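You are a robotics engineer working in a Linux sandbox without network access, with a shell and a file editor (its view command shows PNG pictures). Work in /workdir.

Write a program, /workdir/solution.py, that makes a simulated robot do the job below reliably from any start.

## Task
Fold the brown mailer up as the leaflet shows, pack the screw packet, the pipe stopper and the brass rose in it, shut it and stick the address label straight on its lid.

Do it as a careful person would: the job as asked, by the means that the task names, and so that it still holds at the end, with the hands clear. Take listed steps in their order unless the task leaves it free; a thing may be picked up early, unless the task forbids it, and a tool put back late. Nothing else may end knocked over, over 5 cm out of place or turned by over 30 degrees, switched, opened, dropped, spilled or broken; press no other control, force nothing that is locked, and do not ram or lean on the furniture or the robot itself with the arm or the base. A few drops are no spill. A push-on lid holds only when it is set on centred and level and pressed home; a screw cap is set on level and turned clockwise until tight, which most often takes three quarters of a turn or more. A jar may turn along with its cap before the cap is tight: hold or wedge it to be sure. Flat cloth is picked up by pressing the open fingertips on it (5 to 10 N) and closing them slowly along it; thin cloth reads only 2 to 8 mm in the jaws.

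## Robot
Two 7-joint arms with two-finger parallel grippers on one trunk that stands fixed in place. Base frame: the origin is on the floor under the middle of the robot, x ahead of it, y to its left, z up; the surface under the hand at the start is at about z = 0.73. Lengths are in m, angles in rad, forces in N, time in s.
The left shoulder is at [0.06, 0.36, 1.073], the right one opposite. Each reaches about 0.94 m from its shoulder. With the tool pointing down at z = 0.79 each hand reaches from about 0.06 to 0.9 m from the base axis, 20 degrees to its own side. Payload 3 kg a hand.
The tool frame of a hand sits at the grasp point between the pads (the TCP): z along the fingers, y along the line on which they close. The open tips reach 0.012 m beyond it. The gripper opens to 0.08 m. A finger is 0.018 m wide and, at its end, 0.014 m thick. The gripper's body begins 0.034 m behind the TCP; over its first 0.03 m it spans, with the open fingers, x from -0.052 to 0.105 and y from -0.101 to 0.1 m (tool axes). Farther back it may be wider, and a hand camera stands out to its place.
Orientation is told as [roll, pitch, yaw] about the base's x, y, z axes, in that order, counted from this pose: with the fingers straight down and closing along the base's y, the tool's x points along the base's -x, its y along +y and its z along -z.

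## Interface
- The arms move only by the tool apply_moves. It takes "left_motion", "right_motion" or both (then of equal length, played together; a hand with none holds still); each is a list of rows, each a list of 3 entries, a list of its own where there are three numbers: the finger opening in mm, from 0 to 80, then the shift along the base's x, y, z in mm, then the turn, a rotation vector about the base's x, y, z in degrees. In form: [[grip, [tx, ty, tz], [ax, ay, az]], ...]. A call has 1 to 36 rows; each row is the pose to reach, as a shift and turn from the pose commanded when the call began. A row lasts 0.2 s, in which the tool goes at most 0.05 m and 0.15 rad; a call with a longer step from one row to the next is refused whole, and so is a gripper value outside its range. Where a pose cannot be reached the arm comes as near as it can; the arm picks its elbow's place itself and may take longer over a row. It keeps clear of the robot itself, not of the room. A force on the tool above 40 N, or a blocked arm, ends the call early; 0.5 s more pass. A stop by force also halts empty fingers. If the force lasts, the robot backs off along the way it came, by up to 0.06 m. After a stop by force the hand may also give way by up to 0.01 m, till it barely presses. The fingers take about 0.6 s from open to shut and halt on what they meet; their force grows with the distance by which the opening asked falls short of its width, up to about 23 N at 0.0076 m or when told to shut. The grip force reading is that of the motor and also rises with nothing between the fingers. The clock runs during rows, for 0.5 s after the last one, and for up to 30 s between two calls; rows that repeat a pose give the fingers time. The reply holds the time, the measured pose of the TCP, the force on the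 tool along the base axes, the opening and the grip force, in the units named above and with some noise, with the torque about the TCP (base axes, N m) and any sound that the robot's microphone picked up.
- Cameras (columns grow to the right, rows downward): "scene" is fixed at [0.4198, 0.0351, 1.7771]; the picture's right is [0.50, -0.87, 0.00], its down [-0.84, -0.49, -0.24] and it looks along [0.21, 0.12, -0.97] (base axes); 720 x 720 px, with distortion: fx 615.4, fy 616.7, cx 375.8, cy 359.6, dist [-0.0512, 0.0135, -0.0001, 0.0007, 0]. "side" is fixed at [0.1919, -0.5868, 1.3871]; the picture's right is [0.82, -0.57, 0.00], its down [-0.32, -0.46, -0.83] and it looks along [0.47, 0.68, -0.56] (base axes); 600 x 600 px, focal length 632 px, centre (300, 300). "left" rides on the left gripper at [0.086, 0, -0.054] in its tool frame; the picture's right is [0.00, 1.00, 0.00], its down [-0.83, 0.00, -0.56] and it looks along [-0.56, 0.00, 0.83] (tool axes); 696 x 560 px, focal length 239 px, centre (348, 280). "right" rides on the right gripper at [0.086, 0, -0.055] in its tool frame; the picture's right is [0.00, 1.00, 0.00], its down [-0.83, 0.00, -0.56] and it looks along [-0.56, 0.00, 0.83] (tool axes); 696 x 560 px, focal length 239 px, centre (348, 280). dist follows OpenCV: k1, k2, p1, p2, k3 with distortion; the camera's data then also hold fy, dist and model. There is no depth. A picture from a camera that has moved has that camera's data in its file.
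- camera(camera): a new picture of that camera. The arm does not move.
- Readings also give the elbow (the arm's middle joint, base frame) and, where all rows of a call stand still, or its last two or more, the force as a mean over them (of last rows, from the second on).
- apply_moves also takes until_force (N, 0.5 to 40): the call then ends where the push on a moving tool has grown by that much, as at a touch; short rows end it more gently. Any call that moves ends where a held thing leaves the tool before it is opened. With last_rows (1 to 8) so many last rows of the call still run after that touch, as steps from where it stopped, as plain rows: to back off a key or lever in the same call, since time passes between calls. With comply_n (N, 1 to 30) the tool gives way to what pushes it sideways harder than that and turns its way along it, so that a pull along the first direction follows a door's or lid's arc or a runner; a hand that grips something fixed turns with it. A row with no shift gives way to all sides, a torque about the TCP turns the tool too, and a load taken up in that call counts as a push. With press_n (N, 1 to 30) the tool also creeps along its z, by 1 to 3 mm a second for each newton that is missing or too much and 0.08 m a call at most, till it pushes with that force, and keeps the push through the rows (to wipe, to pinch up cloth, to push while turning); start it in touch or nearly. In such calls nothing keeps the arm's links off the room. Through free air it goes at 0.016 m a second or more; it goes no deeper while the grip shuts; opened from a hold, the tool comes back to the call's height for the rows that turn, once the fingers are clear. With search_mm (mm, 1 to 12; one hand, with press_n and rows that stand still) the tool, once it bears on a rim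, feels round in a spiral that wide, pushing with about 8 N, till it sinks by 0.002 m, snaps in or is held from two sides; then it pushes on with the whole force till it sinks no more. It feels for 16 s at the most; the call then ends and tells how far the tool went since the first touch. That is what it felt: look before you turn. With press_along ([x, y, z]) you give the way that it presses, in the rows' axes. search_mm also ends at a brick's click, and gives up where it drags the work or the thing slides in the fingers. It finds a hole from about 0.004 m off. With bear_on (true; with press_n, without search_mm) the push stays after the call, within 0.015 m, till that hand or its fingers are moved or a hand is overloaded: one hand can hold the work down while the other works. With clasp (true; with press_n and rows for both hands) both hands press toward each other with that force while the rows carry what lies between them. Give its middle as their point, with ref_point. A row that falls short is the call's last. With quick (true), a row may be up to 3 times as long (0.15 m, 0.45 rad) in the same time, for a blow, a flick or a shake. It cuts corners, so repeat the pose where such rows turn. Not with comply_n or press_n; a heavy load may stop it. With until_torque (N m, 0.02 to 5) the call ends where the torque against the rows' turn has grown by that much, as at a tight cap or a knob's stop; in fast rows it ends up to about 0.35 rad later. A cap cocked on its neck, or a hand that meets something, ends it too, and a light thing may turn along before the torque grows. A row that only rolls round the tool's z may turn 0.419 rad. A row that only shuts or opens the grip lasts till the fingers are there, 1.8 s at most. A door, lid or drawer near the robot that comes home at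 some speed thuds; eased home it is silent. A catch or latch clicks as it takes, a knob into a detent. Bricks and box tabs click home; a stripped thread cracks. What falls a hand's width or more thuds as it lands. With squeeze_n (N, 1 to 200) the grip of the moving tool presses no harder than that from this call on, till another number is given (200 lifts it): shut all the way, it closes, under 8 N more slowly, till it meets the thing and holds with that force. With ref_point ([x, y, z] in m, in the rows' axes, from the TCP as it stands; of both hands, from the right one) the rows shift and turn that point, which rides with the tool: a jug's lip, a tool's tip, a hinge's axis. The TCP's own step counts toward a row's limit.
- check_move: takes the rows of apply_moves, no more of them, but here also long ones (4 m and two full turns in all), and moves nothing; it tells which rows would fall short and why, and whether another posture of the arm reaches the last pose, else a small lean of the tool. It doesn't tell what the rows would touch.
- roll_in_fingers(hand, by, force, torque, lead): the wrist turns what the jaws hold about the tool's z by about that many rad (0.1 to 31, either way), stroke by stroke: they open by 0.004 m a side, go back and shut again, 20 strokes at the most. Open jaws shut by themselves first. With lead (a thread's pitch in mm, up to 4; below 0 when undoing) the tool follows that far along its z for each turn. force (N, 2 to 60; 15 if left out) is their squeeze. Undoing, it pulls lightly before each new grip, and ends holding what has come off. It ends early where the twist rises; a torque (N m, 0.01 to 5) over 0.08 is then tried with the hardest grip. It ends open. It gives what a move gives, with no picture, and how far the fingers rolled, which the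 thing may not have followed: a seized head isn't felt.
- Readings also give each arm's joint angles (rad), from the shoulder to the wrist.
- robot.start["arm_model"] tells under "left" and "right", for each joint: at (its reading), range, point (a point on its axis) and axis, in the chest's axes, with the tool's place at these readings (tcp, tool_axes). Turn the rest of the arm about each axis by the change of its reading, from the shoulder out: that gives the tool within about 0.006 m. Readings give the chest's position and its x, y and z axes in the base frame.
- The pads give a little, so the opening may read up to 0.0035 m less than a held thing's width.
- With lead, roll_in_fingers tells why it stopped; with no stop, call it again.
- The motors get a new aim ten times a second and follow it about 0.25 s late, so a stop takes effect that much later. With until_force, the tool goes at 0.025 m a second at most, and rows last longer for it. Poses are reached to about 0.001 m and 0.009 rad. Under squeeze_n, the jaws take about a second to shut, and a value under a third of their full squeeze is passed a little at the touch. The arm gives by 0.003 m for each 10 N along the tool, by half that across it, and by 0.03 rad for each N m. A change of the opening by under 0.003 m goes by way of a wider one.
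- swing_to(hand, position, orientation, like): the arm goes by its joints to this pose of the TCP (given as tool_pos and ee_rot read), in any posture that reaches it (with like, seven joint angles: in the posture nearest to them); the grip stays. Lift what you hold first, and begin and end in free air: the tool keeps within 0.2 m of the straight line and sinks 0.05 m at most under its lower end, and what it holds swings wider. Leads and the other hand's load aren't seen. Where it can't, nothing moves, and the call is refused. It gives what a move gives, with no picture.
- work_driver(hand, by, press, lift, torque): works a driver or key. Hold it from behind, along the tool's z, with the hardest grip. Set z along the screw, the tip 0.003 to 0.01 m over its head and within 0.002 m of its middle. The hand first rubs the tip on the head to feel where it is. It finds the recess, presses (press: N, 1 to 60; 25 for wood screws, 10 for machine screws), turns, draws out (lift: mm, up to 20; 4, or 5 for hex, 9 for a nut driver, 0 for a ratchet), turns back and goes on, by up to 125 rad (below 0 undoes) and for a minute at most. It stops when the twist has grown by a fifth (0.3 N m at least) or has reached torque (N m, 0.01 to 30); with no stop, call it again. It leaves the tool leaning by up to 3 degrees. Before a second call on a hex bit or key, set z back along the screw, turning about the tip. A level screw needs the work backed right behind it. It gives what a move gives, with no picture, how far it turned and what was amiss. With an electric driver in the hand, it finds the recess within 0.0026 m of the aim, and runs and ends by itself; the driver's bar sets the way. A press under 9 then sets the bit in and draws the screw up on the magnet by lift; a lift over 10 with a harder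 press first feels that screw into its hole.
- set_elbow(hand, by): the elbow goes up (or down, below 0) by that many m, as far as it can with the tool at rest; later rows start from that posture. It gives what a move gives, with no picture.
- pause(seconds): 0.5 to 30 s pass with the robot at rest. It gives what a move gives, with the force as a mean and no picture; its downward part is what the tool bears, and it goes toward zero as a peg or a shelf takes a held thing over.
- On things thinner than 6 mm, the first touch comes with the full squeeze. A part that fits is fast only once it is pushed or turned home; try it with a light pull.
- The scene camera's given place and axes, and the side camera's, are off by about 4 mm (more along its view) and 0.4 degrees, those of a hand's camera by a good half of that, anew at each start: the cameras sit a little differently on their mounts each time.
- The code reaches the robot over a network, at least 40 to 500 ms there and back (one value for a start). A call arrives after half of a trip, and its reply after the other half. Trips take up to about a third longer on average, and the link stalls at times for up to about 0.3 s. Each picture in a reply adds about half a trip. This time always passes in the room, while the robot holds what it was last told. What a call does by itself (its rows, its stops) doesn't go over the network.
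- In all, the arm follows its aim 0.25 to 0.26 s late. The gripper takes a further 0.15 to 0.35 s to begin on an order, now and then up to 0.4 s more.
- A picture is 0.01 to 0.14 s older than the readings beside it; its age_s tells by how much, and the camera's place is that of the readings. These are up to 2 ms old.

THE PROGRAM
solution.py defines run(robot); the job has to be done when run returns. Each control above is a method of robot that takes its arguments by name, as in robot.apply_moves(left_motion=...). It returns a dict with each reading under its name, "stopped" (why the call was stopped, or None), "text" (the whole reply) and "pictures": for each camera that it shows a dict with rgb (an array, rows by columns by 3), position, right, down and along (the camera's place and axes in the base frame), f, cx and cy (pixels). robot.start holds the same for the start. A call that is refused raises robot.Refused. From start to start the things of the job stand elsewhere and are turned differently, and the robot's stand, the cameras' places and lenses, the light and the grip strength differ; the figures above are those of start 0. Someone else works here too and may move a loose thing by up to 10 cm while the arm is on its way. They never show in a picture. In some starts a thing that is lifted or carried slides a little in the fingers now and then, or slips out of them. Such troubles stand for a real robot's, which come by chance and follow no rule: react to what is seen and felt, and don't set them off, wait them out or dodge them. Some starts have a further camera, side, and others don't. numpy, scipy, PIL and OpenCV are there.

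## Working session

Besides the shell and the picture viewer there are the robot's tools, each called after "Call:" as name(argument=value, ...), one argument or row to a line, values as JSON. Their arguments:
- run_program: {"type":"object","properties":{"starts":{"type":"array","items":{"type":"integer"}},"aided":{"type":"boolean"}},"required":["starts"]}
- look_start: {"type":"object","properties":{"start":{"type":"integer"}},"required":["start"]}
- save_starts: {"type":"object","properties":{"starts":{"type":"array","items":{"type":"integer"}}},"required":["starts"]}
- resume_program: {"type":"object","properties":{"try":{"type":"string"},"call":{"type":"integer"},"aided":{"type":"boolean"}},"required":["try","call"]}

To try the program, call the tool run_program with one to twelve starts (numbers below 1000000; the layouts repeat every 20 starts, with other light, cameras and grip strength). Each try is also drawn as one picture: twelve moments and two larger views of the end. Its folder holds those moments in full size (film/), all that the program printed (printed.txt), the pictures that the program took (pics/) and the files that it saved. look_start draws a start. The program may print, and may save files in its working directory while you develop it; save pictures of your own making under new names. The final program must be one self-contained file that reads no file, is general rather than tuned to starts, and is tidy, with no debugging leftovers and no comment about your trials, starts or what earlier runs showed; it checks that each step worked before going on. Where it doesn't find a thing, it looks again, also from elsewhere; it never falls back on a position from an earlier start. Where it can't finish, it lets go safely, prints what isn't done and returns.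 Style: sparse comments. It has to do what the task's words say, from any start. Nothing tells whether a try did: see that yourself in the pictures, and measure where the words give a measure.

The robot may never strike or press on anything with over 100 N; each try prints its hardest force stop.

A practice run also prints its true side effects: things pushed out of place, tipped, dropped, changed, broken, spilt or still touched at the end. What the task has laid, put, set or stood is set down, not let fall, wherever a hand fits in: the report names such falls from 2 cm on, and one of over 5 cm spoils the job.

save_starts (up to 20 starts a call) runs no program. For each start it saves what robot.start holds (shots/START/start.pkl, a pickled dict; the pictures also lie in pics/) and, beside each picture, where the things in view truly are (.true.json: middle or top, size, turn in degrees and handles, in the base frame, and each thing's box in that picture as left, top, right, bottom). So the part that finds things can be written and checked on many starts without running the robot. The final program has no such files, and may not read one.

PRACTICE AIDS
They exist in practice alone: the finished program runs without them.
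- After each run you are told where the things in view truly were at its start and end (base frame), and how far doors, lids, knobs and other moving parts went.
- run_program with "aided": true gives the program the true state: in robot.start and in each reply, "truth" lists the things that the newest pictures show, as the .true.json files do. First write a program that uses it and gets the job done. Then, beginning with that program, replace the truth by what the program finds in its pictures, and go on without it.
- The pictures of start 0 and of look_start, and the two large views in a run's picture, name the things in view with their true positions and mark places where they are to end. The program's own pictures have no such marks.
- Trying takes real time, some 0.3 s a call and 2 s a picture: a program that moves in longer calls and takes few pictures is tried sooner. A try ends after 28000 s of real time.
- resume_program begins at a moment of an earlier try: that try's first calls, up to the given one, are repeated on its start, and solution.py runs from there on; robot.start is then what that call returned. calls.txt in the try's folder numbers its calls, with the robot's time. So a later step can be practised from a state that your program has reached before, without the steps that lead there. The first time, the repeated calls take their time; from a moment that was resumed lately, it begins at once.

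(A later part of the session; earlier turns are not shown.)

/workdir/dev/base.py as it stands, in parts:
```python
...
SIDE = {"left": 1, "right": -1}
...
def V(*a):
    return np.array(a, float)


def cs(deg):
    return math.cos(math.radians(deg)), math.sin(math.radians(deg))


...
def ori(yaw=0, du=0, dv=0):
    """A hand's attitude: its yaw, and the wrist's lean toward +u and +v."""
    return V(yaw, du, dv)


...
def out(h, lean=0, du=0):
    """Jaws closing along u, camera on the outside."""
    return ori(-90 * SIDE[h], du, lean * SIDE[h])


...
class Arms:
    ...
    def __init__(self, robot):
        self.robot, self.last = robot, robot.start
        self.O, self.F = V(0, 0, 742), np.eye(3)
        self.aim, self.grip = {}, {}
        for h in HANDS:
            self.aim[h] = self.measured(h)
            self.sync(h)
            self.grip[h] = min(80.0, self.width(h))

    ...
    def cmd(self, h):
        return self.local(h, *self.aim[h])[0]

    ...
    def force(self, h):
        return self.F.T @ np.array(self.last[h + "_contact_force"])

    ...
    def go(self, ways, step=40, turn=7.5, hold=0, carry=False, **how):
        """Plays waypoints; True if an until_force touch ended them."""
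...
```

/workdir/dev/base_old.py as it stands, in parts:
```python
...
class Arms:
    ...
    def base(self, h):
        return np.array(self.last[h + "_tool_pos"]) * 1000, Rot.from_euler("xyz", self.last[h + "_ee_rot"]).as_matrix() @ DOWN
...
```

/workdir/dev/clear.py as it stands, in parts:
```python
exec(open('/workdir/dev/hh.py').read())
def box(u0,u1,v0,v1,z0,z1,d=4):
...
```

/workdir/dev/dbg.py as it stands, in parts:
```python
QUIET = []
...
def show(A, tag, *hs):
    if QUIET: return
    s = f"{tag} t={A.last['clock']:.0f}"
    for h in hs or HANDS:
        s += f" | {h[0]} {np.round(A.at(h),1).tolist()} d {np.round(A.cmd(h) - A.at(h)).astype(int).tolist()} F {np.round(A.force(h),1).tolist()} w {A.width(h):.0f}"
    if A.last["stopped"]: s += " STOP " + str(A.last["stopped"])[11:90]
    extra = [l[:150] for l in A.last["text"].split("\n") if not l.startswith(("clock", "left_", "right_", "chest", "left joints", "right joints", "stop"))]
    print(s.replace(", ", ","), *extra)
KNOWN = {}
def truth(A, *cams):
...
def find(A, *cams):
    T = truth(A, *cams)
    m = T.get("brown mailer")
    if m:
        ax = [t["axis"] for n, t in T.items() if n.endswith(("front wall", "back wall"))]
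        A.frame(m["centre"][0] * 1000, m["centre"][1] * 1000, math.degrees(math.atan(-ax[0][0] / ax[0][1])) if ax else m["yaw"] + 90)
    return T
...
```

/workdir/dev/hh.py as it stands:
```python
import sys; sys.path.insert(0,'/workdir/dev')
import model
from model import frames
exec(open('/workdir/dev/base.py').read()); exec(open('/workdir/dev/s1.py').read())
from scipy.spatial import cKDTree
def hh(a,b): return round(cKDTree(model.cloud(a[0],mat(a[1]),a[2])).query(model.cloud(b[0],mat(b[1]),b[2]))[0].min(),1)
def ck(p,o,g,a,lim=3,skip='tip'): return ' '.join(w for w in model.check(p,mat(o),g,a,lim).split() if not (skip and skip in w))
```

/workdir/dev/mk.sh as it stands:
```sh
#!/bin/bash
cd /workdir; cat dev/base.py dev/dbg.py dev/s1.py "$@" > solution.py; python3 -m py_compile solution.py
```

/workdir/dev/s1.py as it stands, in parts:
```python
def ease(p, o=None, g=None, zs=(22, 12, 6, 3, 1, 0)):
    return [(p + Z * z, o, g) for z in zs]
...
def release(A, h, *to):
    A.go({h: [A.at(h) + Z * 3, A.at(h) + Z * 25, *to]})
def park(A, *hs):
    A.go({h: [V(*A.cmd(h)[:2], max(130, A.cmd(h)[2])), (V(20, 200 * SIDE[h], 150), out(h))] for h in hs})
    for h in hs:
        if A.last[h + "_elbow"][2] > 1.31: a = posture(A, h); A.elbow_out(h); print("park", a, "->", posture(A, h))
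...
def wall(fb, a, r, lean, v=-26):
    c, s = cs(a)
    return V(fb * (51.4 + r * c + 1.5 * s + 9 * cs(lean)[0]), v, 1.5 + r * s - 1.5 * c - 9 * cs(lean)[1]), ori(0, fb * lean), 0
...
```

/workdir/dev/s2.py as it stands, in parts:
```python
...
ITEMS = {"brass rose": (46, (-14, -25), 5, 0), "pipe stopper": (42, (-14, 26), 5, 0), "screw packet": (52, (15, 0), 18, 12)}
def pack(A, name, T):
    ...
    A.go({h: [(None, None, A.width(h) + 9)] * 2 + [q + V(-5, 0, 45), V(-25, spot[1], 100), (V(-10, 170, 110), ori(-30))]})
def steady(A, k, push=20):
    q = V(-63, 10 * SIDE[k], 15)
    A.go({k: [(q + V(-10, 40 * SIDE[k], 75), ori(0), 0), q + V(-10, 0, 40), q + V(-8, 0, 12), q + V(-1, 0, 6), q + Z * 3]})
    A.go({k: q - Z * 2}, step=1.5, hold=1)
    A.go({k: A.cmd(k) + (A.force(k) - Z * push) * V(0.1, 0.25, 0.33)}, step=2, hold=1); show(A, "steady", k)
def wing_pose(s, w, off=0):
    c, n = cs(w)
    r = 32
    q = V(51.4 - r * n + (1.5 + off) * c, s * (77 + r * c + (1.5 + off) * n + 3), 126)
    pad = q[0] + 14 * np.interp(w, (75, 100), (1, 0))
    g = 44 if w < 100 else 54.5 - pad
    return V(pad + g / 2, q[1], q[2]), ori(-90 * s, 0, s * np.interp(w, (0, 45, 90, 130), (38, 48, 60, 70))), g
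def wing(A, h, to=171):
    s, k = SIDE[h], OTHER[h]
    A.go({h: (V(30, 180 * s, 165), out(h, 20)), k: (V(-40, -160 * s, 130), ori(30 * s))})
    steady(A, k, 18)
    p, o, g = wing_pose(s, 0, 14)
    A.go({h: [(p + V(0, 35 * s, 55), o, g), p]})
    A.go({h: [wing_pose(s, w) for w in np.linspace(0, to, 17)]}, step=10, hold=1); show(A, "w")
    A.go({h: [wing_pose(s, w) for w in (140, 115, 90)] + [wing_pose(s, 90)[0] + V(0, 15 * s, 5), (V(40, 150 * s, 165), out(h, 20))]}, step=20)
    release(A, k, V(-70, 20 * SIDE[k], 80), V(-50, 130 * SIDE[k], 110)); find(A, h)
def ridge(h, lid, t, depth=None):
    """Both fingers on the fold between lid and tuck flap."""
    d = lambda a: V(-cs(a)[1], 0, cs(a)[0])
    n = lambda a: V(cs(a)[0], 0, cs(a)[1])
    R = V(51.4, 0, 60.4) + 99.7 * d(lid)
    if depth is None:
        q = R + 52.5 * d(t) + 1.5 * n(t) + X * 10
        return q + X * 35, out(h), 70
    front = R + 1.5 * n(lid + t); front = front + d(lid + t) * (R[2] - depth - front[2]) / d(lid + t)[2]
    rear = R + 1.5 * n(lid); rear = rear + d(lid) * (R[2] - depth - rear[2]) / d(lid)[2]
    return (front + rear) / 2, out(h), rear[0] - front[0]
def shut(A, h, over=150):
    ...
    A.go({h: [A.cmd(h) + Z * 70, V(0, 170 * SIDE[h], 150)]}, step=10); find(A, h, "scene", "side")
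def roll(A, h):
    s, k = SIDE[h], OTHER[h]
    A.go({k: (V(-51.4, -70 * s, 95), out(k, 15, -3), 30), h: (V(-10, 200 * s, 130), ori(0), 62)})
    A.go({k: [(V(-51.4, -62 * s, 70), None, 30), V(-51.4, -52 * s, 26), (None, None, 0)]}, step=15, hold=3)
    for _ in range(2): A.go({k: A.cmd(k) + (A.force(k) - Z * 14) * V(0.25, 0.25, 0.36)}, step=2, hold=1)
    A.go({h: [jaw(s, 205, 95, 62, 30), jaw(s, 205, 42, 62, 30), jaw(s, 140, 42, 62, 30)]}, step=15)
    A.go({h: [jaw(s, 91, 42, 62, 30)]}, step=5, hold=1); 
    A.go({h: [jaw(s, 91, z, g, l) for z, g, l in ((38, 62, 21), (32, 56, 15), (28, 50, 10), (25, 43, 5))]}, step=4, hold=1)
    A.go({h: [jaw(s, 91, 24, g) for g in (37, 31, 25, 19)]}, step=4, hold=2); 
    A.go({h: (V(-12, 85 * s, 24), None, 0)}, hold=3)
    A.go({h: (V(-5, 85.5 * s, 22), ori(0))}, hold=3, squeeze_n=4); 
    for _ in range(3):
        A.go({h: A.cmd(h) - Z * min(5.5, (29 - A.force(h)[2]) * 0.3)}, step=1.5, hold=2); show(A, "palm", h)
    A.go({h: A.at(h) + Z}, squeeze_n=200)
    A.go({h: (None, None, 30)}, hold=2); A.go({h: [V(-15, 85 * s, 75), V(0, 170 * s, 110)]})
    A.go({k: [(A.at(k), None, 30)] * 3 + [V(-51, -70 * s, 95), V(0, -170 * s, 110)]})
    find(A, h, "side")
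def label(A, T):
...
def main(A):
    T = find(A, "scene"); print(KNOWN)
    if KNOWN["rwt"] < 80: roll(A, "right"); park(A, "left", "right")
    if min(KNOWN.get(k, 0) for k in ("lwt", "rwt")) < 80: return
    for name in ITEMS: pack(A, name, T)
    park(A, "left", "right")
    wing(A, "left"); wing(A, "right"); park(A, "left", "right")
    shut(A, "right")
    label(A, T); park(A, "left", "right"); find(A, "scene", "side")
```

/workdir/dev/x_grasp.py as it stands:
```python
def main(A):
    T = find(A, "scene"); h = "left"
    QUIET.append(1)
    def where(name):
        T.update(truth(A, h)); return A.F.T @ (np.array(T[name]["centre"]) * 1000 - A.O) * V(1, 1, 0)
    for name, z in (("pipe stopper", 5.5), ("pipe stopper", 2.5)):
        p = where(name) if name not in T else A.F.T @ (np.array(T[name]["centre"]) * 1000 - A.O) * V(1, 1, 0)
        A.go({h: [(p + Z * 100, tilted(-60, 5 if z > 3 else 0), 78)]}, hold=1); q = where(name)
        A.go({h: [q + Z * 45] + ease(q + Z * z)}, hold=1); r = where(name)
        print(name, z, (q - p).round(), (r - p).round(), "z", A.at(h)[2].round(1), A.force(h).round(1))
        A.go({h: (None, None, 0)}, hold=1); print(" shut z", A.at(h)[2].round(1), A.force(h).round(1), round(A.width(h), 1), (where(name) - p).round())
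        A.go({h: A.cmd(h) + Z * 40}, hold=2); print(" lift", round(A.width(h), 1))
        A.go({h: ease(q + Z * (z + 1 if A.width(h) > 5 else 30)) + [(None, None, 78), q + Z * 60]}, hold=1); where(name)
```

Call:
resume_program(
  try="062_start8",
  call=315,
  aided=true,
)

```text
start 8: the program ran to its end; ended at 684 s after 74 calls; force stops 1, the hardest at 49 N; side effects: parcel lid is still touched; parcel flap is still touched; picture: runs/070_start8/film.png
truly, at the start (base frame, m): brown mailer middle [0.438, -0.04, 0.743], turned -90.0 degrees; screw packet middle [0.523, 0.224, 0.75], turned -109.0 degrees; brown mailer inside top [0.442, -0.04, 0.745], turned -90.0 degrees; pipe stopper middle [0.415, 0.3, 0.75], turned -7.0 degrees; brass rose middle [0.649, 0.3, 0.75], turned -109.0 degrees; address label middle [0.493, -0.34, 0.817], turned -90.0 degrees; brown mailer left inner wall middle [0.438, 0.143, 0.743], turned to -0.0 degrees (shut 90.0, open 0.0); brown mailer right lid wing middle [0.599, -0.138, 0.743], turned to 0.0 degrees (shut 90.0, open 0.0); brown mailer left wall top middle [0.438, 0.111, 0.743], turned to -0.0 degrees (shut 90.0, open 0.0); brown mailer right back ear middle [0.518, -0.147, 0.743], turned to 0.0 degrees (shut 90.0, open 0.0); label feeder middle [0.554, -0.34, 0.779], turned -90.0 degrees; brown mailer left outer wall middle [0.438, 0.078, 0.743], turned to 0.0 degrees (shut 90.0, open 0.0); brown mailer lid middle [0.598, -0.04, 0.743], turned to -0.0 degrees (shut 90.0, open 0.0); brown mailer tuck flap middle [0.674, -0.04, 0.743], turned to -0.0 degrees (shut 90.0, open 0.0); brown mailer left back ear middle [0.518, 0.068, 0.743], turned to 0.0 degrees (shut 90.0, open 0.0);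 brown mailer back wall middle [0.519, -0.04, 0.743], turned to -0.0 degrees (shut 90.0, open 0.0)
truly, at the end (base frame, m): brown mailer middle [0.463, -0.027, 0.743], turned -84.0 degrees; screw packet middle [0.489, -0.024, 0.753], turned -86.0 degrees; pipe stopper middle [0.44, -0.003, 0.753], turned 57.0 degrees; brass rose middle [0.442, -0.062, 0.753], turned -46.0 degrees; address label middle [0.493, -0.34, 0.817], turned -90.0 degrees; brown mailer tuck flap middle [0.456, -0.028, 0.873], turned to 117.7 degrees (shut 90.0, open 0.0); brown mailer lid middle [0.493, -0.024, 0.848], turned to 23.1 degrees (shut 90.0, open 0.0); brown mailer left lid wing middle [0.465, 0.05, 0.839], turned to 91.2 degrees (shut 90.0, open 0.0); brown mailer right lid wing middle [0.487, -0.116, 0.841], turned to 48.8 degrees (shut 90.0, open 0.0); brown mailer back wall middle [0.514, -0.022, 0.773], turned to 91.3 degrees (shut 90.0, open 0.0); brown mailer left wall top middle [0.455, 0.058, 0.803], turned to 88.5 degrees (shut 90.0, open 0.0); brown mailer right wall top middle [0.472, -0.112, 0.802], turned to 94.8 degrees (shut 90.0, open 0.0); brown mailer front wall middle [0.409, -0.033, 0.773], turned to 84.8 degrees (shut 90.0, open 0.0); brown mailer left inner wall middle [0.455, 0.054, 0.774], turned to 90.8 degrees (shut 90.0, open 0.0); brown mailer right inner wall middle [0.472, -0.108, 0.773], turned to 84.5 degrees (shut 90.0, open 0.0); brown mailer left outer wall middle [0.454, 0.061, 0.773], turned to 89.5 degrees (shut 90.0, open 0.0)
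truly, parts that move: brown mailer left inner wall turns from 90 (shut) to 0 (open) degrees: -0 at the start, -0 to 90.8 on the way, 90.8 at the end; brown mailer right lid wing turns from 90 (shut) to 0 (open) degrees: 0 at the start, 0 to 102.2 on the way, 48.8 at the end; brown mailer left wall top turns from 90 (shut) to 0 (open) degrees: -0 at the start, -0 to 89.2 on the way, 88.5 at the end; brown mailer right back ear turns from 90 (shut) to 0 (open) degrees: 0 at the start, 0 to 89.9 on the way, 89.4 at the end; brown mailer left outer wall turns from 90 (shut) to 0 (open) degrees: 0 at the start, 0 to 90.4 on the way, 89.5 at the end; brown mailer lid turns from 90 (shut) to 0 (open) degrees: -0 at the start, -0 to 25.4 on the way, 23.1 at the end; brown mailer tuck flap turns from 90 (shut) to 0 (open) degrees: -0 at the start, -0 to 146 on the way, 117.7 at the end; brown mailer left back ear turns from 90 (shut) to 0 (open) degrees: 0 at the start, 0 to 89.4 on the way, 89.4 at the end
   T: lbe=89 liw=90 low=90 lwt=89 rbe=85 riw=63 row=51 rwt=52 box [448,-40,1] y0 t0
{'lbe': 89, 'liw': 90, 'low': 90, 'lwt': 89, 'rbe': 85, 'riw': 63, 'row': 51, 'rwt': 52}
palm t=534 | r [-4.9,-85.1,18.4] d [0,0,-2] F [-2.9,0.3,6.3] w 10 heard: click
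palm t=536 | r [-4.0,-85.0,15.8] d [-1,0,-5] F [-1.3,0.7,14.0] w 10
palm t=538 | r [-3.9,-84.9,15.4] d [-1,-1,-9] F [-0.7,-4.5,27.3] w 10
   T: rbe=89 rfe=89 riw=88 row=90 rwt=91 box [2,0,1] y1 t0
grip t=558 | l [204.2,336.8,3.3] d [1,0,0] F [0.2,-0.3,0.3] w 45
down t=563 | l [-13.9,-24.5,18.5] d [0,-1,1] F [0.7,-0.2,0.3] w 45
   T: bw=88 fw=87 tf=28 box [0,0,1] y1 t0
moved [-0.072 -0.02   0.   ]
   T: box [0,0,1] y1 t0
moved [0. 0. 0.]
grip t=580 | l [-101.7,322.0,3.8] d [0,0,-1] F [-0.6,-0.3,-0.2] w 39
down t=585 | l [-15.1,24.6,20.9] d [1,1,-2] F [0.4,-0.0,-0.6] w 39
grip t=594 | l [66.0,266.2,5.5] d [0,0,0] F [0.8,0.6,-0.5] w 52
down t=599 | l [14.5,0.5,25.5] d [1,-1,0] F [0.3,-0.4,-0.4] w 52
park e1.39 q0.2,0.6,-1.2 -> e1.25 q-1.2,1.1,-0.3
steady t=616 | r [-62.9,-9.5,14.1] d [0,-1,-6] F [-1.5,-4.8,18.8] w 0
w t=623 | l [49.7,48.7,127.3] d [0,0,-1] F [0.9,-0.5,1.3] w 11 | r [-63.5,-10.2,13.5] d [0,0,-6] F [-0.7,-5.4,18.4] w 0 the right wrist leant on something, up to 8 N
   T: fw=85 llw=91 tf=25 box [8,-4,1] y-2 t0
steady t=638 | l [-62.2,9.8,13.9] d [-1,0,-6] F [0.7,1.6,12.4] w 0
w t=645 | l [-63.3,11.6,11.7] d [0,-2,-4] F [-5.2,6.5,9.8] w 0 | r [51.7,-51.8,125.5] d [-2,3,1] F [4.5,-6.9,1.8] w 9 the left wrist leant on something, up to 7 N
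   T: lfe=89 l=4 rlw=53 tf=22 box [20,20,1] y6 t0
park e1.35 q-0.7,0.7,-0.5 -> e1.25 q-1.2,1.1,-0.3
park e1.34 q-0.8,0.8,-0.8 -> e1.24 q-1.2,1.2,-0.6
tover t=676 | r [43.1,-0.2,134.8] d [0,0,-2] F [0.6,-1.6,2.9] w 20
   T: bw=91 l=2 tf=146 box [4,0,2] y6 t0
l45 t=680 | r [-8.5,0.2,111.9] d [-2,0,-7] F [5.5,-0.0,12.2] w 41
   T: l=25 riw=84 rwt=95 tf=126 box [-13,-1,1] y6 t0
{'lbe': 89, 'liw': 90, 'low': 90, 'lwt': 89, 'rbe': 89, 'riw': 84, 'row': 90, 'rwt': 95, 'rfe': 89, 'bw': 91, 'fw': 85, 'tf': 126, 'llw': 91, 'lfe': 89, 'l': 25, 'rlw': 53}
TROUBLE stopped in row 7 (right hand): the force on the tool passed its limit at 49 N (the readings are from after the stop); the commanded pose is now the measured one
ABORT t=683 | l [19.6,199.8,150.1] d [0,0,0] F [0.5,-0.3,-0.1] w 0 | r [-12.4,0.5,105.4] d [0,0,-3] F [-3.3,-2.2,8.4] w 56 STOP row 7 (right hand): the force on the tool passed its limit at 49 N (the reading
   T: l=23 rlw=49 tf=118 box [-16,0,1] y6 t0
```

```bash
cd /workdir
python3 - <<'E'
s=open('dev/s2.py').read()
a=s.index("def steady("); b=s.index("def wing_pose(")
s=s[:a]+'''def steady(A, k, push=20):
    q = V(-55, 38 * SIDE[k], 60.5)
    A.go({k: [(q + V(-10, 60 * SIDE[k], 50), ori(0), 34)] + ease(q + Z * 1.5, zs=(25, 10, 3, 0))})
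    A.go({k: q - Z * 2}, step=1.5, hold=1)
    A.go({k: A.cmd(k) + (A.force(k) - Z * push) * V(0.25, 0.25, 0.36)}, step=2, hold=1); show(A, "steady", k)
'''+s[b:]
s=s.replace("g = 44 if w < 100 else 54.5 - pad","g = min(64, 53.5 + np.interp(w, (125, 160), (22, 1)) - pad) if w > 90 else 60")
s=s.replace("for w in (140, 115, 90)]","for w in (150, 130, 110, 90)]").replace("release(A, k, V(-70, 20 * SIDE[k], 80), V(-50, 130 * SIDE[k], 110))","release(A, k, V(-50, 130 * SIDE[k], 110))")
s=s.replace("""    shut(A, "right")
""","""    if min(KNOWN["llw"], KNOWN["rlw"]) < 80: return
    shut(A, "right")
""").replace("""    wing(A, "left"); wing(A, "right");""","""    wing(A, "left"); wing(A, "right")
    if KNOWN["rlw"] < 80: wing(A, "right")
   """)
open('dev/s2.py','w').write(s)
exec(open('/workdir/dev/hh.py').read()); exec(s)
print([(w,wing_pose(1,w)[0].round().tolist(),round(wing_pose(1,w)[2])) for w in np.linspace(0,171,17)[7:].round()])
E
dev/mk.sh dev/s2.py
```

```text
[(np.float64(75.0), [65.0, 90.0, 126.0], 60), (np.float64(86.0), [57.0, 84.0, 126.0], 60), (np.float64(96.0), [49.0, 78.0, 126.0], 54), (np.float64(107.0), [48.0, 72.0, 126.0], 55), (np.float64(118.0), [49.0, 66.0, 126.0], 53), (np.float64(128.0), [49.0, 61.0, 126.0], 48), (np.float64(139.0), [48.0, 57.0, 126.0], 38), (np.float64(150.0), [47.0, 53.0, 126.0], 26), (np.float64(160.0), [47.0, 50.0, 126.0], 15), (np.float64(171.0), [50.0, 49.0, 126.0], 10)]
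```

Call:
resume_program(
  try="062_start8",
  call=315,
  aided=true,
)

```text
start 8: the program ran to its end; ended at 754 s after 109 calls; force stops 0; side effects: none; picture: runs/071_start8/film.png
truly, at the start (base frame, m): brown mailer middle [0.438, -0.04, 0.743], turned -90.0 degrees; screw packet middle [0.523, 0.224, 0.75], turned -109.0 degrees; brown mailer inside top [0.442, -0.04, 0.745], turned -90.0 degrees; pipe stopper middle [0.415, 0.3, 0.75], turned -7.0 degrees; brass rose middle [0.649, 0.3, 0.75], turned -109.0 degrees; address label middle [0.493, -0.34, 0.817], turned -90.0 degrees; brown mailer left inner wall middle [0.438, 0.143, 0.743], turned to -0.0 degrees (shut 90.0, open 0.0); brown mailer right lid wing middle [0.599, -0.138, 0.743], turned to 0.0 degrees (shut 90.0, open 0.0); brown mailer left wall top middle [0.438, 0.111, 0.743], turned to -0.0 degrees (shut 90.0, open 0.0); brown mailer right back ear middle [0.518, -0.147, 0.743], turned to 0.0 degrees (shut 90.0, open 0.0); label feeder middle [0.554, -0.34, 0.779], turned -90.0 degrees; brown mailer left outer wall middle [0.438, 0.078, 0.743], turned to 0.0 degrees (shut 90.0, open 0.0); brown mailer lid middle [0.598, -0.04, 0.743], turned to -0.0 degrees (shut 90.0, open 0.0); brown mailer tuck flap middle [0.674, -0.04, 0.743], turned to -0.0 degrees (shut 90.0, open 0.0); brown mailer left back ear middle [0.518, 0.068, 0.743], turned to 0.0 degrees (shut 90.0, open 0.0); brown mailer back wall middle [0.519, -0.04, 0.743], turned to -0.0 degrees (shut 90.0, open 0.0)
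truly, at the end (base frame, m): brown mailer middle [0.405, -0.086, 0.743], turned -86.0 degrees; address label middle [0.422, -0.107, 0.83], turned -85.0 degrees; brown mailer right lid wing middle [0.408, -0.164, 0.815], turned to 88.0 degrees (shut 90.0, open 0.0); brown mailer right wall top middle [0.411, -0.171, 0.803], turned to 90.1 degrees (shut 90.0, open 0.0); brown mailer right outer wall middle [0.411, -0.175, 0.773], turned to 89.5 degrees (shut 90.0, open 0.0); brown mailer lid middle [0.415, -0.086, 0.832], turned to 53.0 degrees (shut 90.0, open 0.0); label feeder middle [0.554, -0.34, 0.779], turned -90.0 degrees; brown mailer tuck flap middle [0.349, -0.09, 0.86], turned to 38.9 degrees (shut 90.0, open 0.0); brown mailer left wall top middle [0.399, -0.001, 0.803], turned to 88.6 degrees (shut 90.0, open 0.0); brown mailer left lid wing middle [0.397, -0.011, 0.815], turned to 92.8 degrees (shut 90.0, open 0.0); brown mailer back wall middle [0.456, -0.083, 0.773], turned to 91.0 degrees (shut 90.0, open 0.0); brown mailer left outer wall middle [0.398, 0.002, 0.773], turned to 89.5 degrees (shut 90.0, open 0.0); brown mailer left inner wall middle [0.399, -0.005, 0.774], turned to 90.7 degrees (shut 90.0, open 0.0); brown mailer front wall middle [0.351, -0.09, 0.773], turned to 84.5 degrees (shut 90.0, open 0.0); teal job board middle [0.513, -0.04, 0.736], turned -90.0 degrees; cloth middle [0.602, -0.611, 0.741]
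truly, parts that move: brown mailer left inner wall turns from 90 (shut) to 0 (open) degrees: -0 at the start, -0 to 90.7 on the way, 90.7 at the end; brown mailer right lid wing turns from 90 (shut) to 0 (open) degrees: 0 at the start, 0 to 163.5 on the way, 88 at the end; brown mailer left wall top turns from 90 (shut) to 0 (open) degrees: -0 at the start, -0 to 89.2 on the way, 88.6 at the end; brown mailer right back ear turns from 90 (shut) to 0 (open) degrees: 0 at the start, 0 to 90 on the way, 89.4 at the end; brown mailer left outer wall turns from 90 (shut) to 0 (open) degrees: 0 at the start, 0 to 89.5 on the way, 89.5 at the end; brown mailer lid turns from 90 (shut) to 0 (open) degrees: -0 at the start, -0 to 91.1 on the way, 53 at the end; brown mailer tuck flap turns from 90 (shut) to 0 (open) degrees: -0 at the start, -0 to 146.2 on the way, 38.9 at the end; brown mailer left back ear turns from 90 (shut) to 0 (open) degrees: 0 at the start, 0 to 89.5 on the way, 89.5 at the end
 [-1,-1,-1] F [-0.2,0.5,-0.1] w 45
   T: bw=88 fw=87 tf=28 box [0,0,1] y1 t0
moved [-0.072 -0.02   0.   ]
   T: box [0,0,1] y1 t0
moved [0. 0. 0.]
grip t=582 | l [-101.4,322.0,3.6] d [0,1,0] F [0.1,0.3,0.8] w 39
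down t=587 | l [-13.4,25.9,19.5] d [-1,0,0] F [0.4,1.1,-0.8] w 39
grip t=597 | l [67.5,266.4,5.3] d [-1,1,0] F [-0.7,-0.8,-0.6] w 51
down t=601 | l [14.5,-1.0,25.1] d [0,1,0] F [-0.4,0.0,-0.3] w 51
park e1.39 q0.2,0.6,-1.3 -> e1.25 q-1.2,1.1,-0.3
steady t=619 | r [-55.8,-38.3,60.6] d [1,0,-7] F [-2.0,-4.2,16.4] w 35
w t=626 | l [49.6,48.5,126.4] d [0,0,0] F [1.9,3.2,1.7] w 10 | r [-55.6,-38.3,59.7] d [1,0,-6] F [-2.7,-4.9,14.1] w 34
   T: fw=84 llw=93 tf=22 box [6,-6,1] y-5 t0
steady t=642 | l [-54.0,38.3,60.1] d [-1,0,-6] F [-0.0,2.6,12.8] w 34
w t=648 | l [-53.9,39.3,59.3] d [-1,-1,-6] F [-0.6,4.6,12.4] w 34 | r [50.0,-52.1,126.2] d [0,3,0] F [2.3,-6.0,2.6] w 10
   T: lfe=89 rlw=86 tf=18 box [7,11,1] y4 t0
park e1.35 q-0.7,0.8,-0.5 -> e1.25 q-1.2,1.1,-0.3
park e1.34 q-0.8,0.8,-0.8 -> e1.24 q-1.2,1.1,-0.6
tover t=678 | r [43.6,-0.1,134.3] d [0,0,-1] F [1.0,-2.0,2.3] w 19
   T: bw=91 l=4 tf=146 box [9,-1,1] y4 t0
l45 t=682 | r [-9.9,-1.5,106.3] d [-1,2,-1] F [0.9,0.5,2.7] w 41
   T: l=38 tf=120 box [-4,-1,1] y3 t0
l60 t=686 | r [-11.3,0.0,85.4] d [0,0,-3] F [-0.6,-1.1,5.8] w 56
   T: l=49 rlw=88 box [-5,-1,1] y3 t0
l68 t=688 | r [-7.5,0.2,73.5] d [1,0,-4] F [-2.5,-1.0,9.8] w 77
   T: l=53 tf=112 box [-3,-1,1] y3 t0
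l90 t=693 | r [-42.3,0.4,63.9] d [0,0,-2] F [-0.5,-2.6,6.0] w 77
   T: l=84 tf=93 box [-27,0,1] y4 t0
push t=696 | r [-42.9,0.7,60.5] d [1,-1,-3] F [-0.6,-1.6,7.2] w 77
   T: l=91 tf=88 box [-27,0,1] y4 t0
   T: l=51 tf=82 box [-27,0,1] y3 t0
   T: l=69 box [0,0,1] y3 t0
label [  7.7 -22.5  86. ] -86.0 40
laid t=719 | r [-8.8,-27.0,76.6] d [-1,-1,-2] F [4.3,-2.1,9.3] w 0
   T: l=84 tf=36 box [-4,0,1] y3 t0
label [  1.7 -21.1  73. ] -86.0 24
press t=724 | l [19.7,-0.3,70.2] d [0,-1,-6] F [-5.9,6.8,18.3] w 0 | r [-9.6,-26.4,75.7] d [0,-2,-1] F [3.9,-0.0,4.5] w 0
off t=729 | l [19.9,-0.7,69.4] d [0,0,-5] F [-4.7,2.5,15.8] w 0 | r [-44.7,-28.0,84.7] d [0,0,0] F [0.5,0.6,-0.7] w 9
   T: l=87 tf=15 box [-4,0,1] y3 t0
label [  0.7 -22.1  65. ] -86.0 6
   T: l=65 tf=39 box [-14,5,1] y5 t0
label [ -3.1 -17.8  80. ] -84.0 24
stamp t=736 | l [11.7,8.2,64.4] d [-1,1,-6] F [-1.6,4.4,15.1] w 0
stamp t=743 | l [-12.9,9.5,64.3] d [2,-1,-6] F [-2.6,1.3,16.3] w 0
   T: l=53 box [-35,-45,1] y4 t0
label [-19. -67.  88.] -85.0 36
   T: box [-35,-45,1] y4 t0
```

```bash
cd /workdir
python3 - <<'E'
s=open('dev/s2.py').read()
a=s.index("def ridge("); b=s.index("def roll(")
s=s[:a]+'''def along(a): return V(-cs(a)[1], 0, cs(a)[0])
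def across(a): return V(cs(a)[0], 0, cs(a)[1])
HINGE = V(51.4, 0, 60.4)
def ridge(h, lid, t, r, lean=0):
    """One fingertip on the tuck flap, r from the fold, and the other on the lid."""
    R = HINGE + 99.7 * along(lid)
    front = R + 1.5 * across(lid + t) + r * along(lid + t)
    g = (R + 1.5 * across(lid) - front) @ across(lid) / (across(lean) @ across(lid))
    return front + across(lean) * g / 2, out(h, 0, -lean), g
def shut(A, h, P=107):
    tip = lambda t: HINGE + 99.7 * Z + 52.5 * along(t) + 1.5 * across(t)
    palm = lambda t: (tip(t) + V(15, 0, -46), out(h), 80)
    finger = lambda t: (tip(t) + X * 45, out(h), 70)
    A.go({h: [(V(30, 150 * SIDE[h], 230), out(h), 80), V(48, 0, 230), V(48, 0, 175)]})
    A.go({h: [palm(t) for t in range(20, 87, 6)]}, step=6, hold=1)
    p, o, g = finger(38)
    A.go({h: [palm(t) for t in (70, 55, 40)] + [V(33, 0, 215), (p + Z * 15, o, g), p + Z * 5]}, step=15)
    A.go({h: [finger(t) for t in range(38, 91, 6)] + [ridge(h, 0, t, 41) for t in (99, 103, P)]}, step=6, hold=2); show(A, "t", h); truth(A, h)
    A.go({h: [ridge(h, l, P, 41 - l / 10, max(0, l - 30) * 0.7) for l in range(5, 51, 5)]}, step=8, hold=1); show(A, "l50", h); truth(A, h, "left")
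    A.go({h: [ridge(h, l, P, 36, (l - 30) * 0.7) for l in (53, 56, 59, 62)]}, step=5, hold=1); show(A, "l62", h); truth(A, h, "left")
    A.go({h: [ridge(h, l, t, r, 24) for l, t, r in ((65, 105, 32), (68, 102, 27), (71, 98, 23))]}, step=5, hold=1); show(A, "l71", h); truth(A, h, "left")
    on = lambda l, lean, g: (HINGE + 73 * along(l) + 1.5 * across(l) - across(lean) * g / 2, out(h, 0, -lean), g)
    A.go({h: [on(72, 20, 45), on(74, 12, 60), on(78, 4, 70), on(83, 0, 70), on(88, 0, 70), on(92, 0, 70)]}, step=5, hold=1); show(A, "l92", h); truth(A, h, "left")
    A.go({h: A.cmd(h) - Z * 6}, step=2, hold=4); show(A, "push", h); truth(A, h, "left")
    A.go({h: [A.cmd(h) + Z * 20]}, step=2); A.go({h: [A.cmd(h) + Z * 60, V(0, 170 * SIDE[h], 150)]}); find(A, h)
    A.robot.pause(seconds=10); truth(A, h, "left")
'''+s[b:]
s=s.replace("""    label(A, T); park(A, "left", "right"); find(A, "scene", "side")""","""    print(KNOWN)""")
s=s.replace("""    for name in ITEMS: pack(A, name, T)""","""    QUIET.append(1)
    for name in ITEMS: pack(A, name, T)
    QUIET.pop()""")
open('dev/s2.py','w').write(s)
b=open('dev/base.py').read()
b=b.replace("""            stop = self.last["stopped"] or \"\"""","""            self.clicks += "click" in self.last["text"]
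            stop = self.last["stopped"] or \"\"""").replace("self.aim, self.grip = {}, {}","self.aim, self.grip, self.clicks = {}, {}, 0")
open('dev/base.py','w').write(b)
d=open('dev/dbg.py').read()
d=d.replace('''s = f"{tag} t={A.last['clock']:.0f}"''','''s = f"{tag} t={A.last['clock']:.0f} c{A.clicks}"''')
open('dev/dbg.py','w').write(d)
exec(open('/workdir/dev/hh.py').read()); exec(s)
a=dict(front=85,back=90,wingL=90,wingR=90)
for n in "LR": a.update({"fear"+n:90,"bear"+n:90,"outer"+n:90,"top"+n:90,"inner"+n:90})
for l,t,r,le in ((0,99,41,0),(0,107,41,0),(30,107,38,0),(50,107,36,14),(62,107,36,22),(65,105,32,24),(68,102,27,24),(71,98,23,24)):
    P=ridge("right",l,t,r,le); rear=P[0]+across(le)*P[2]/2; print(l,P[0].round(),round(P[2]),'a',round((rear-HINGE)@along(l)),ck(*P,dict(a,lid=l,tuck=t),5,None))
on = lambda l, lean, g: (HINGE + 73 * along(l) + 1.5 * across(l) - across(lean) * g / 2, out("right", 0, -lean), g)
for q in ((72,20,45),(74,12,60),(78,4,70),(92,0,70)): print(q,ck(*on(*q),dict(a,lid=q[0],tuck=95),5,None))
E
dev/mk.sh dev/s2.py
```

```text
0 [ 32.   0. 155.] 42 a 95 f+tip/tuck:-0.2 f-tip/lid:-0.1 f-tip/tuck:-0.1
0 [ 32.   0. 150.] 41 a 89 f+tip/tuck:-0.2 f-tip/lid:-0.1 f-tip/tuck:-0.1 f-up/lid:3.9 f-up/tuck:3.9
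30 [ -3.   0. 120.] 44 a 68 f-tip/lid:-0.4 f+tip/tuck:-0.2
50 [-19.   0.  97.] 45 a 64 f-tip/lid:0.2 f+tip/tuck:0.3
62 [-23.   0.  81.] 47 a 60 f-tip/lid:-0.5 f+tip/tuck:0.1
65 [-26.   0.  80.] 43 a 64 f+tip/tuck:-0.2 f-tip/lid:-0.2 f+tip/front:4.2
68 [-29.   0.  79.] 39 a 68 f+tip/tuck:-0.2 f-tip/lid:0.1 f+tip/front:4.8
71 [-32.   0.  78.] 36 a 72 f+tip/tuck:0.1 f-tip/lid:0.1 f+tip/front:4.6
(72, 20, 45) f-tip/lid:-0.0
(74, 12, 60) f-tip/lid:0.1
(78, 4, 70) f-tip/lid:0.1
(92, 0, 70) f-tip/lid:-0.5
```

Call:
resume_program(
  try="062_start8",
  call=315,
  aided=true,
)

```text
start 8: the program ran to its end; ended at 677 s after 71 calls; force stops 0; side effects: none; picture: runs/072_start8/film.png
truly, at the start (base frame, m): brown mailer middle [0.438, -0.04, 0.743], turned -90.0 degrees; screw packet middle [0.523, 0.224, 0.75], turned -109.0 degrees; brown mailer inside top [0.442, -0.04, 0.745], turned -90.0 degrees; pipe stopper middle [0.415, 0.3, 0.75], turned -7.0 degrees; brass rose middle [0.649, 0.3, 0.75], turned -109.0 degrees; address label middle [0.493, -0.34, 0.817], turned -90.0 degrees; brown mailer left inner wall middle [0.438, 0.143, 0.743], turned to -0.0 degrees (shut 90.0, open 0.0); brown mailer right lid wing middle [0.599, -0.138, 0.743], turned to 0.0 degrees (shut 90.0, open 0.0); brown mailer left wall top middle [0.438, 0.111, 0.743], turned to -0.0 degrees (shut 90.0, open 0.0); brown mailer right back ear middle [0.518, -0.147, 0.743], turned to 0.0 degrees (shut 90.0, open 0.0); label feeder middle [0.554, -0.34, 0.779], turned -90.0 degrees; brown mailer left outer wall middle [0.438, 0.078, 0.743], turned to 0.0 degrees (shut 90.0, open 0.0); brown mailer lid middle [0.598, -0.04, 0.743], turned to -0.0 degrees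 (shut 90.0, open 0.0); brown mailer tuck flap middle [0.674, -0.04, 0.743], turned to -0.0 degrees (shut 90.0, open 0.0); brown mailer left back ear middle [0.518, 0.068, 0.743], turned to 0.0 degrees (shut 90.0, open 0.0); brown mailer back wall middle [0.519, -0.04, 0.743], turned to -0.0 degrees (shut 90.0, open 0.0)
truly, at the end (base frame, m): brown mailer middle [0.487, -0.044, 0.743], turned -89.0 degrees; screw packet middle [0.515, -0.045, 0.753], turned -85.0 degrees; brown mailer inside top [0.491, -0.044, 0.745], turned -89.0 degrees; pipe stopper middle [0.47, -0.019, 0.753], turned 54.0 degrees; brass rose middle [0.474, -0.073, 0.753], turned -48.0 degrees; address label middle [0.493, -0.34, 0.817], turned -90.0 degrees; brown mailer left lid wing middle [0.521, 0.044, 0.853], turned to 60.6 degrees (shut 90.0, open 0.0); brown mailer right lid wing middle [0.52, -0.12, 0.853], turned to 91.8 degrees (shut 90.0, open 0.0); brown mailer left wall top middle [0.487, 0.041, 0.803], turned to 88.6 degrees (shut 90.0, open 0.0); brown mailer right wall top middle [0.488, -0.129, 0.803], turned to 89.7 degrees (shut 90.0, open 0.0); label feeder middle [0.554, -0.34, 0.779], turned -90.0 degrees; brown mailer left outer wall middle [0.487, 0.044, 0.773], turned to 89.5 degrees (shut 90.0, open 0.0); brown mailer right outer wall middle [0.488, -0.133, 0.773], turned to 89.5 degrees (shut 90.0, open 0.0); brown mailer right back ear middle [0.518, -0.129, 0.772], turned to 89.4 degrees (shut 90.0, open 0.0); brown mailer left inner wall middle [0.487, 0.037, 0.774], turned to 90.7 degrees (shut 90.0, open 0.0); brown mailer right inner wall middle [0.488, -0.125, 0.774], turned to 89.6 degrees (shut 90.0, open 0.0)
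truly, parts that move: brown mailer left inner wall turns from 90 (shut) to 0 (open) degrees: -0 at the start, -0 to 90.7 on the way, 90.7 at the end; brown mailer right lid wing turns from 90 (shut) to 0 (open) degrees: 0 at the start, 0 to 168.2 on the way, 91.8 at the end; brown mailer left wall top turns from 90 (shut) to 0 (open) degrees: -0 at the start, -0 to 89.2 on the way, 88.6 at the end; brown mailer right back ear turns from 90 (shut) to 0 (open) degrees: 0 at the start, 0 to 89.7 on the way, 89.4 at the end; brown mailer left outer wall turns from 90 (shut) to 0 (open) degrees: 0 at the start, 0 to 89.5 on the way, 89.5 at the end; brown mailer lid turns from 90 (shut) to 0 (open) degrees: -0 at the start, -0.8 to 12.7 on the way, 1.6 at the end; brown mailer tuck flap turns from 90 (shut) to 0 (open) degrees: -0 at the start, -0 to 27.6 on the way, 7.8 at the end; brown mailer left back ear turns from 90 (shut) to 0 (open) degrees: 0 at the start, 0 to 89.5 on the way, 89.4 at the end
   T: lbe=89 liw=90 low=90 lwt=89 rbe=85 riw=63 row=51 rwt=52 box [448,-40,1] y0 t0
{'lbe': 89, 'liw': 90, 'low': 90, 'lwt': 89, 'rbe': 85, 'riw': 63, 'row': 51, 'rwt': 52}
palm t=534 c1 | r [-4.5,-84.8,18.8] d [0,-1,-2] F [-3.4,-1.3,7.1] w 10 heard: click
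palm t=536 c1 | r [-4.0,-85.0,16.0] d [-1,0,-5] F [-1.2,-0.4,14.5] w 10
palm t=538 c1 | r [-3.9,-84.6,15.3] d [-1,-1,-9] F [-0.8,-5.0,28.1] w 10
   T: rbe=89 rfe=89 riw=89 row=90 rwt=91 box [3,0,1] y1 t0
moved [-0.072 -0.02   0.   ]
moved [0. 0. 0.]
park e1.39 q0.2,0.6,-1.2 -> e1.25 q-1.2,1.1,-0.3
steady t=616 c1 | r [-55.3,-37.9,60.3] d [0,0,-7] F [-2.6,-6.0,22.9] w 34
w t=623 c1 | l [52.0,52.3,127.7] d [-2,-4,-2] F [3.6,7.8,3.4] w 11 | r [-54.6,-38.1,58.3] d [0,0,-5] F [-1.3,-4.4,15.9] w 34
   T: fw=83 llw=61 box [17,-19,1] y-14 t0
steady t=637 c1 | l [-53.3,37.9,59.9] d [-2,0,-7] F [-3.2,2.9,18.3] w 34
w t=644 c1 | l [-52.3,40.7,58.4] d [-3,-3,-5] F [-0.1,6.9,14.8] w 34 | r [52.4,-53.3,125.9] d [-3,5,0] F [3.5,-10.9,4.3] w 9
   T: lfe=89 rlw=56 box [16,20,1] y1 t0
steady t=657 c1 | l [-54.0,39.4,59.8] d [-1,-1,-6] F [-0.4,3.5,14.8] w 34
w t=664 c1 | l [-53.6,39.0,59.8] d [-2,-1,-6] F [0.5,2.0,13.9] w 34 | r [50.0,-49.6,124.9] d [0,1,1] F [0.3,-0.5,0.3] w 9
   T: rlw=92 tf=8 box [-1,-1,1] y1 t0
park e1.34 q-0.7,0.8,-0.6 -> e1.24 q-1.2,1.1,-0.4
park e1.36 q-0.7,0.7,-0.9 -> e1.24 q-1.2,1.1,-0.5
```

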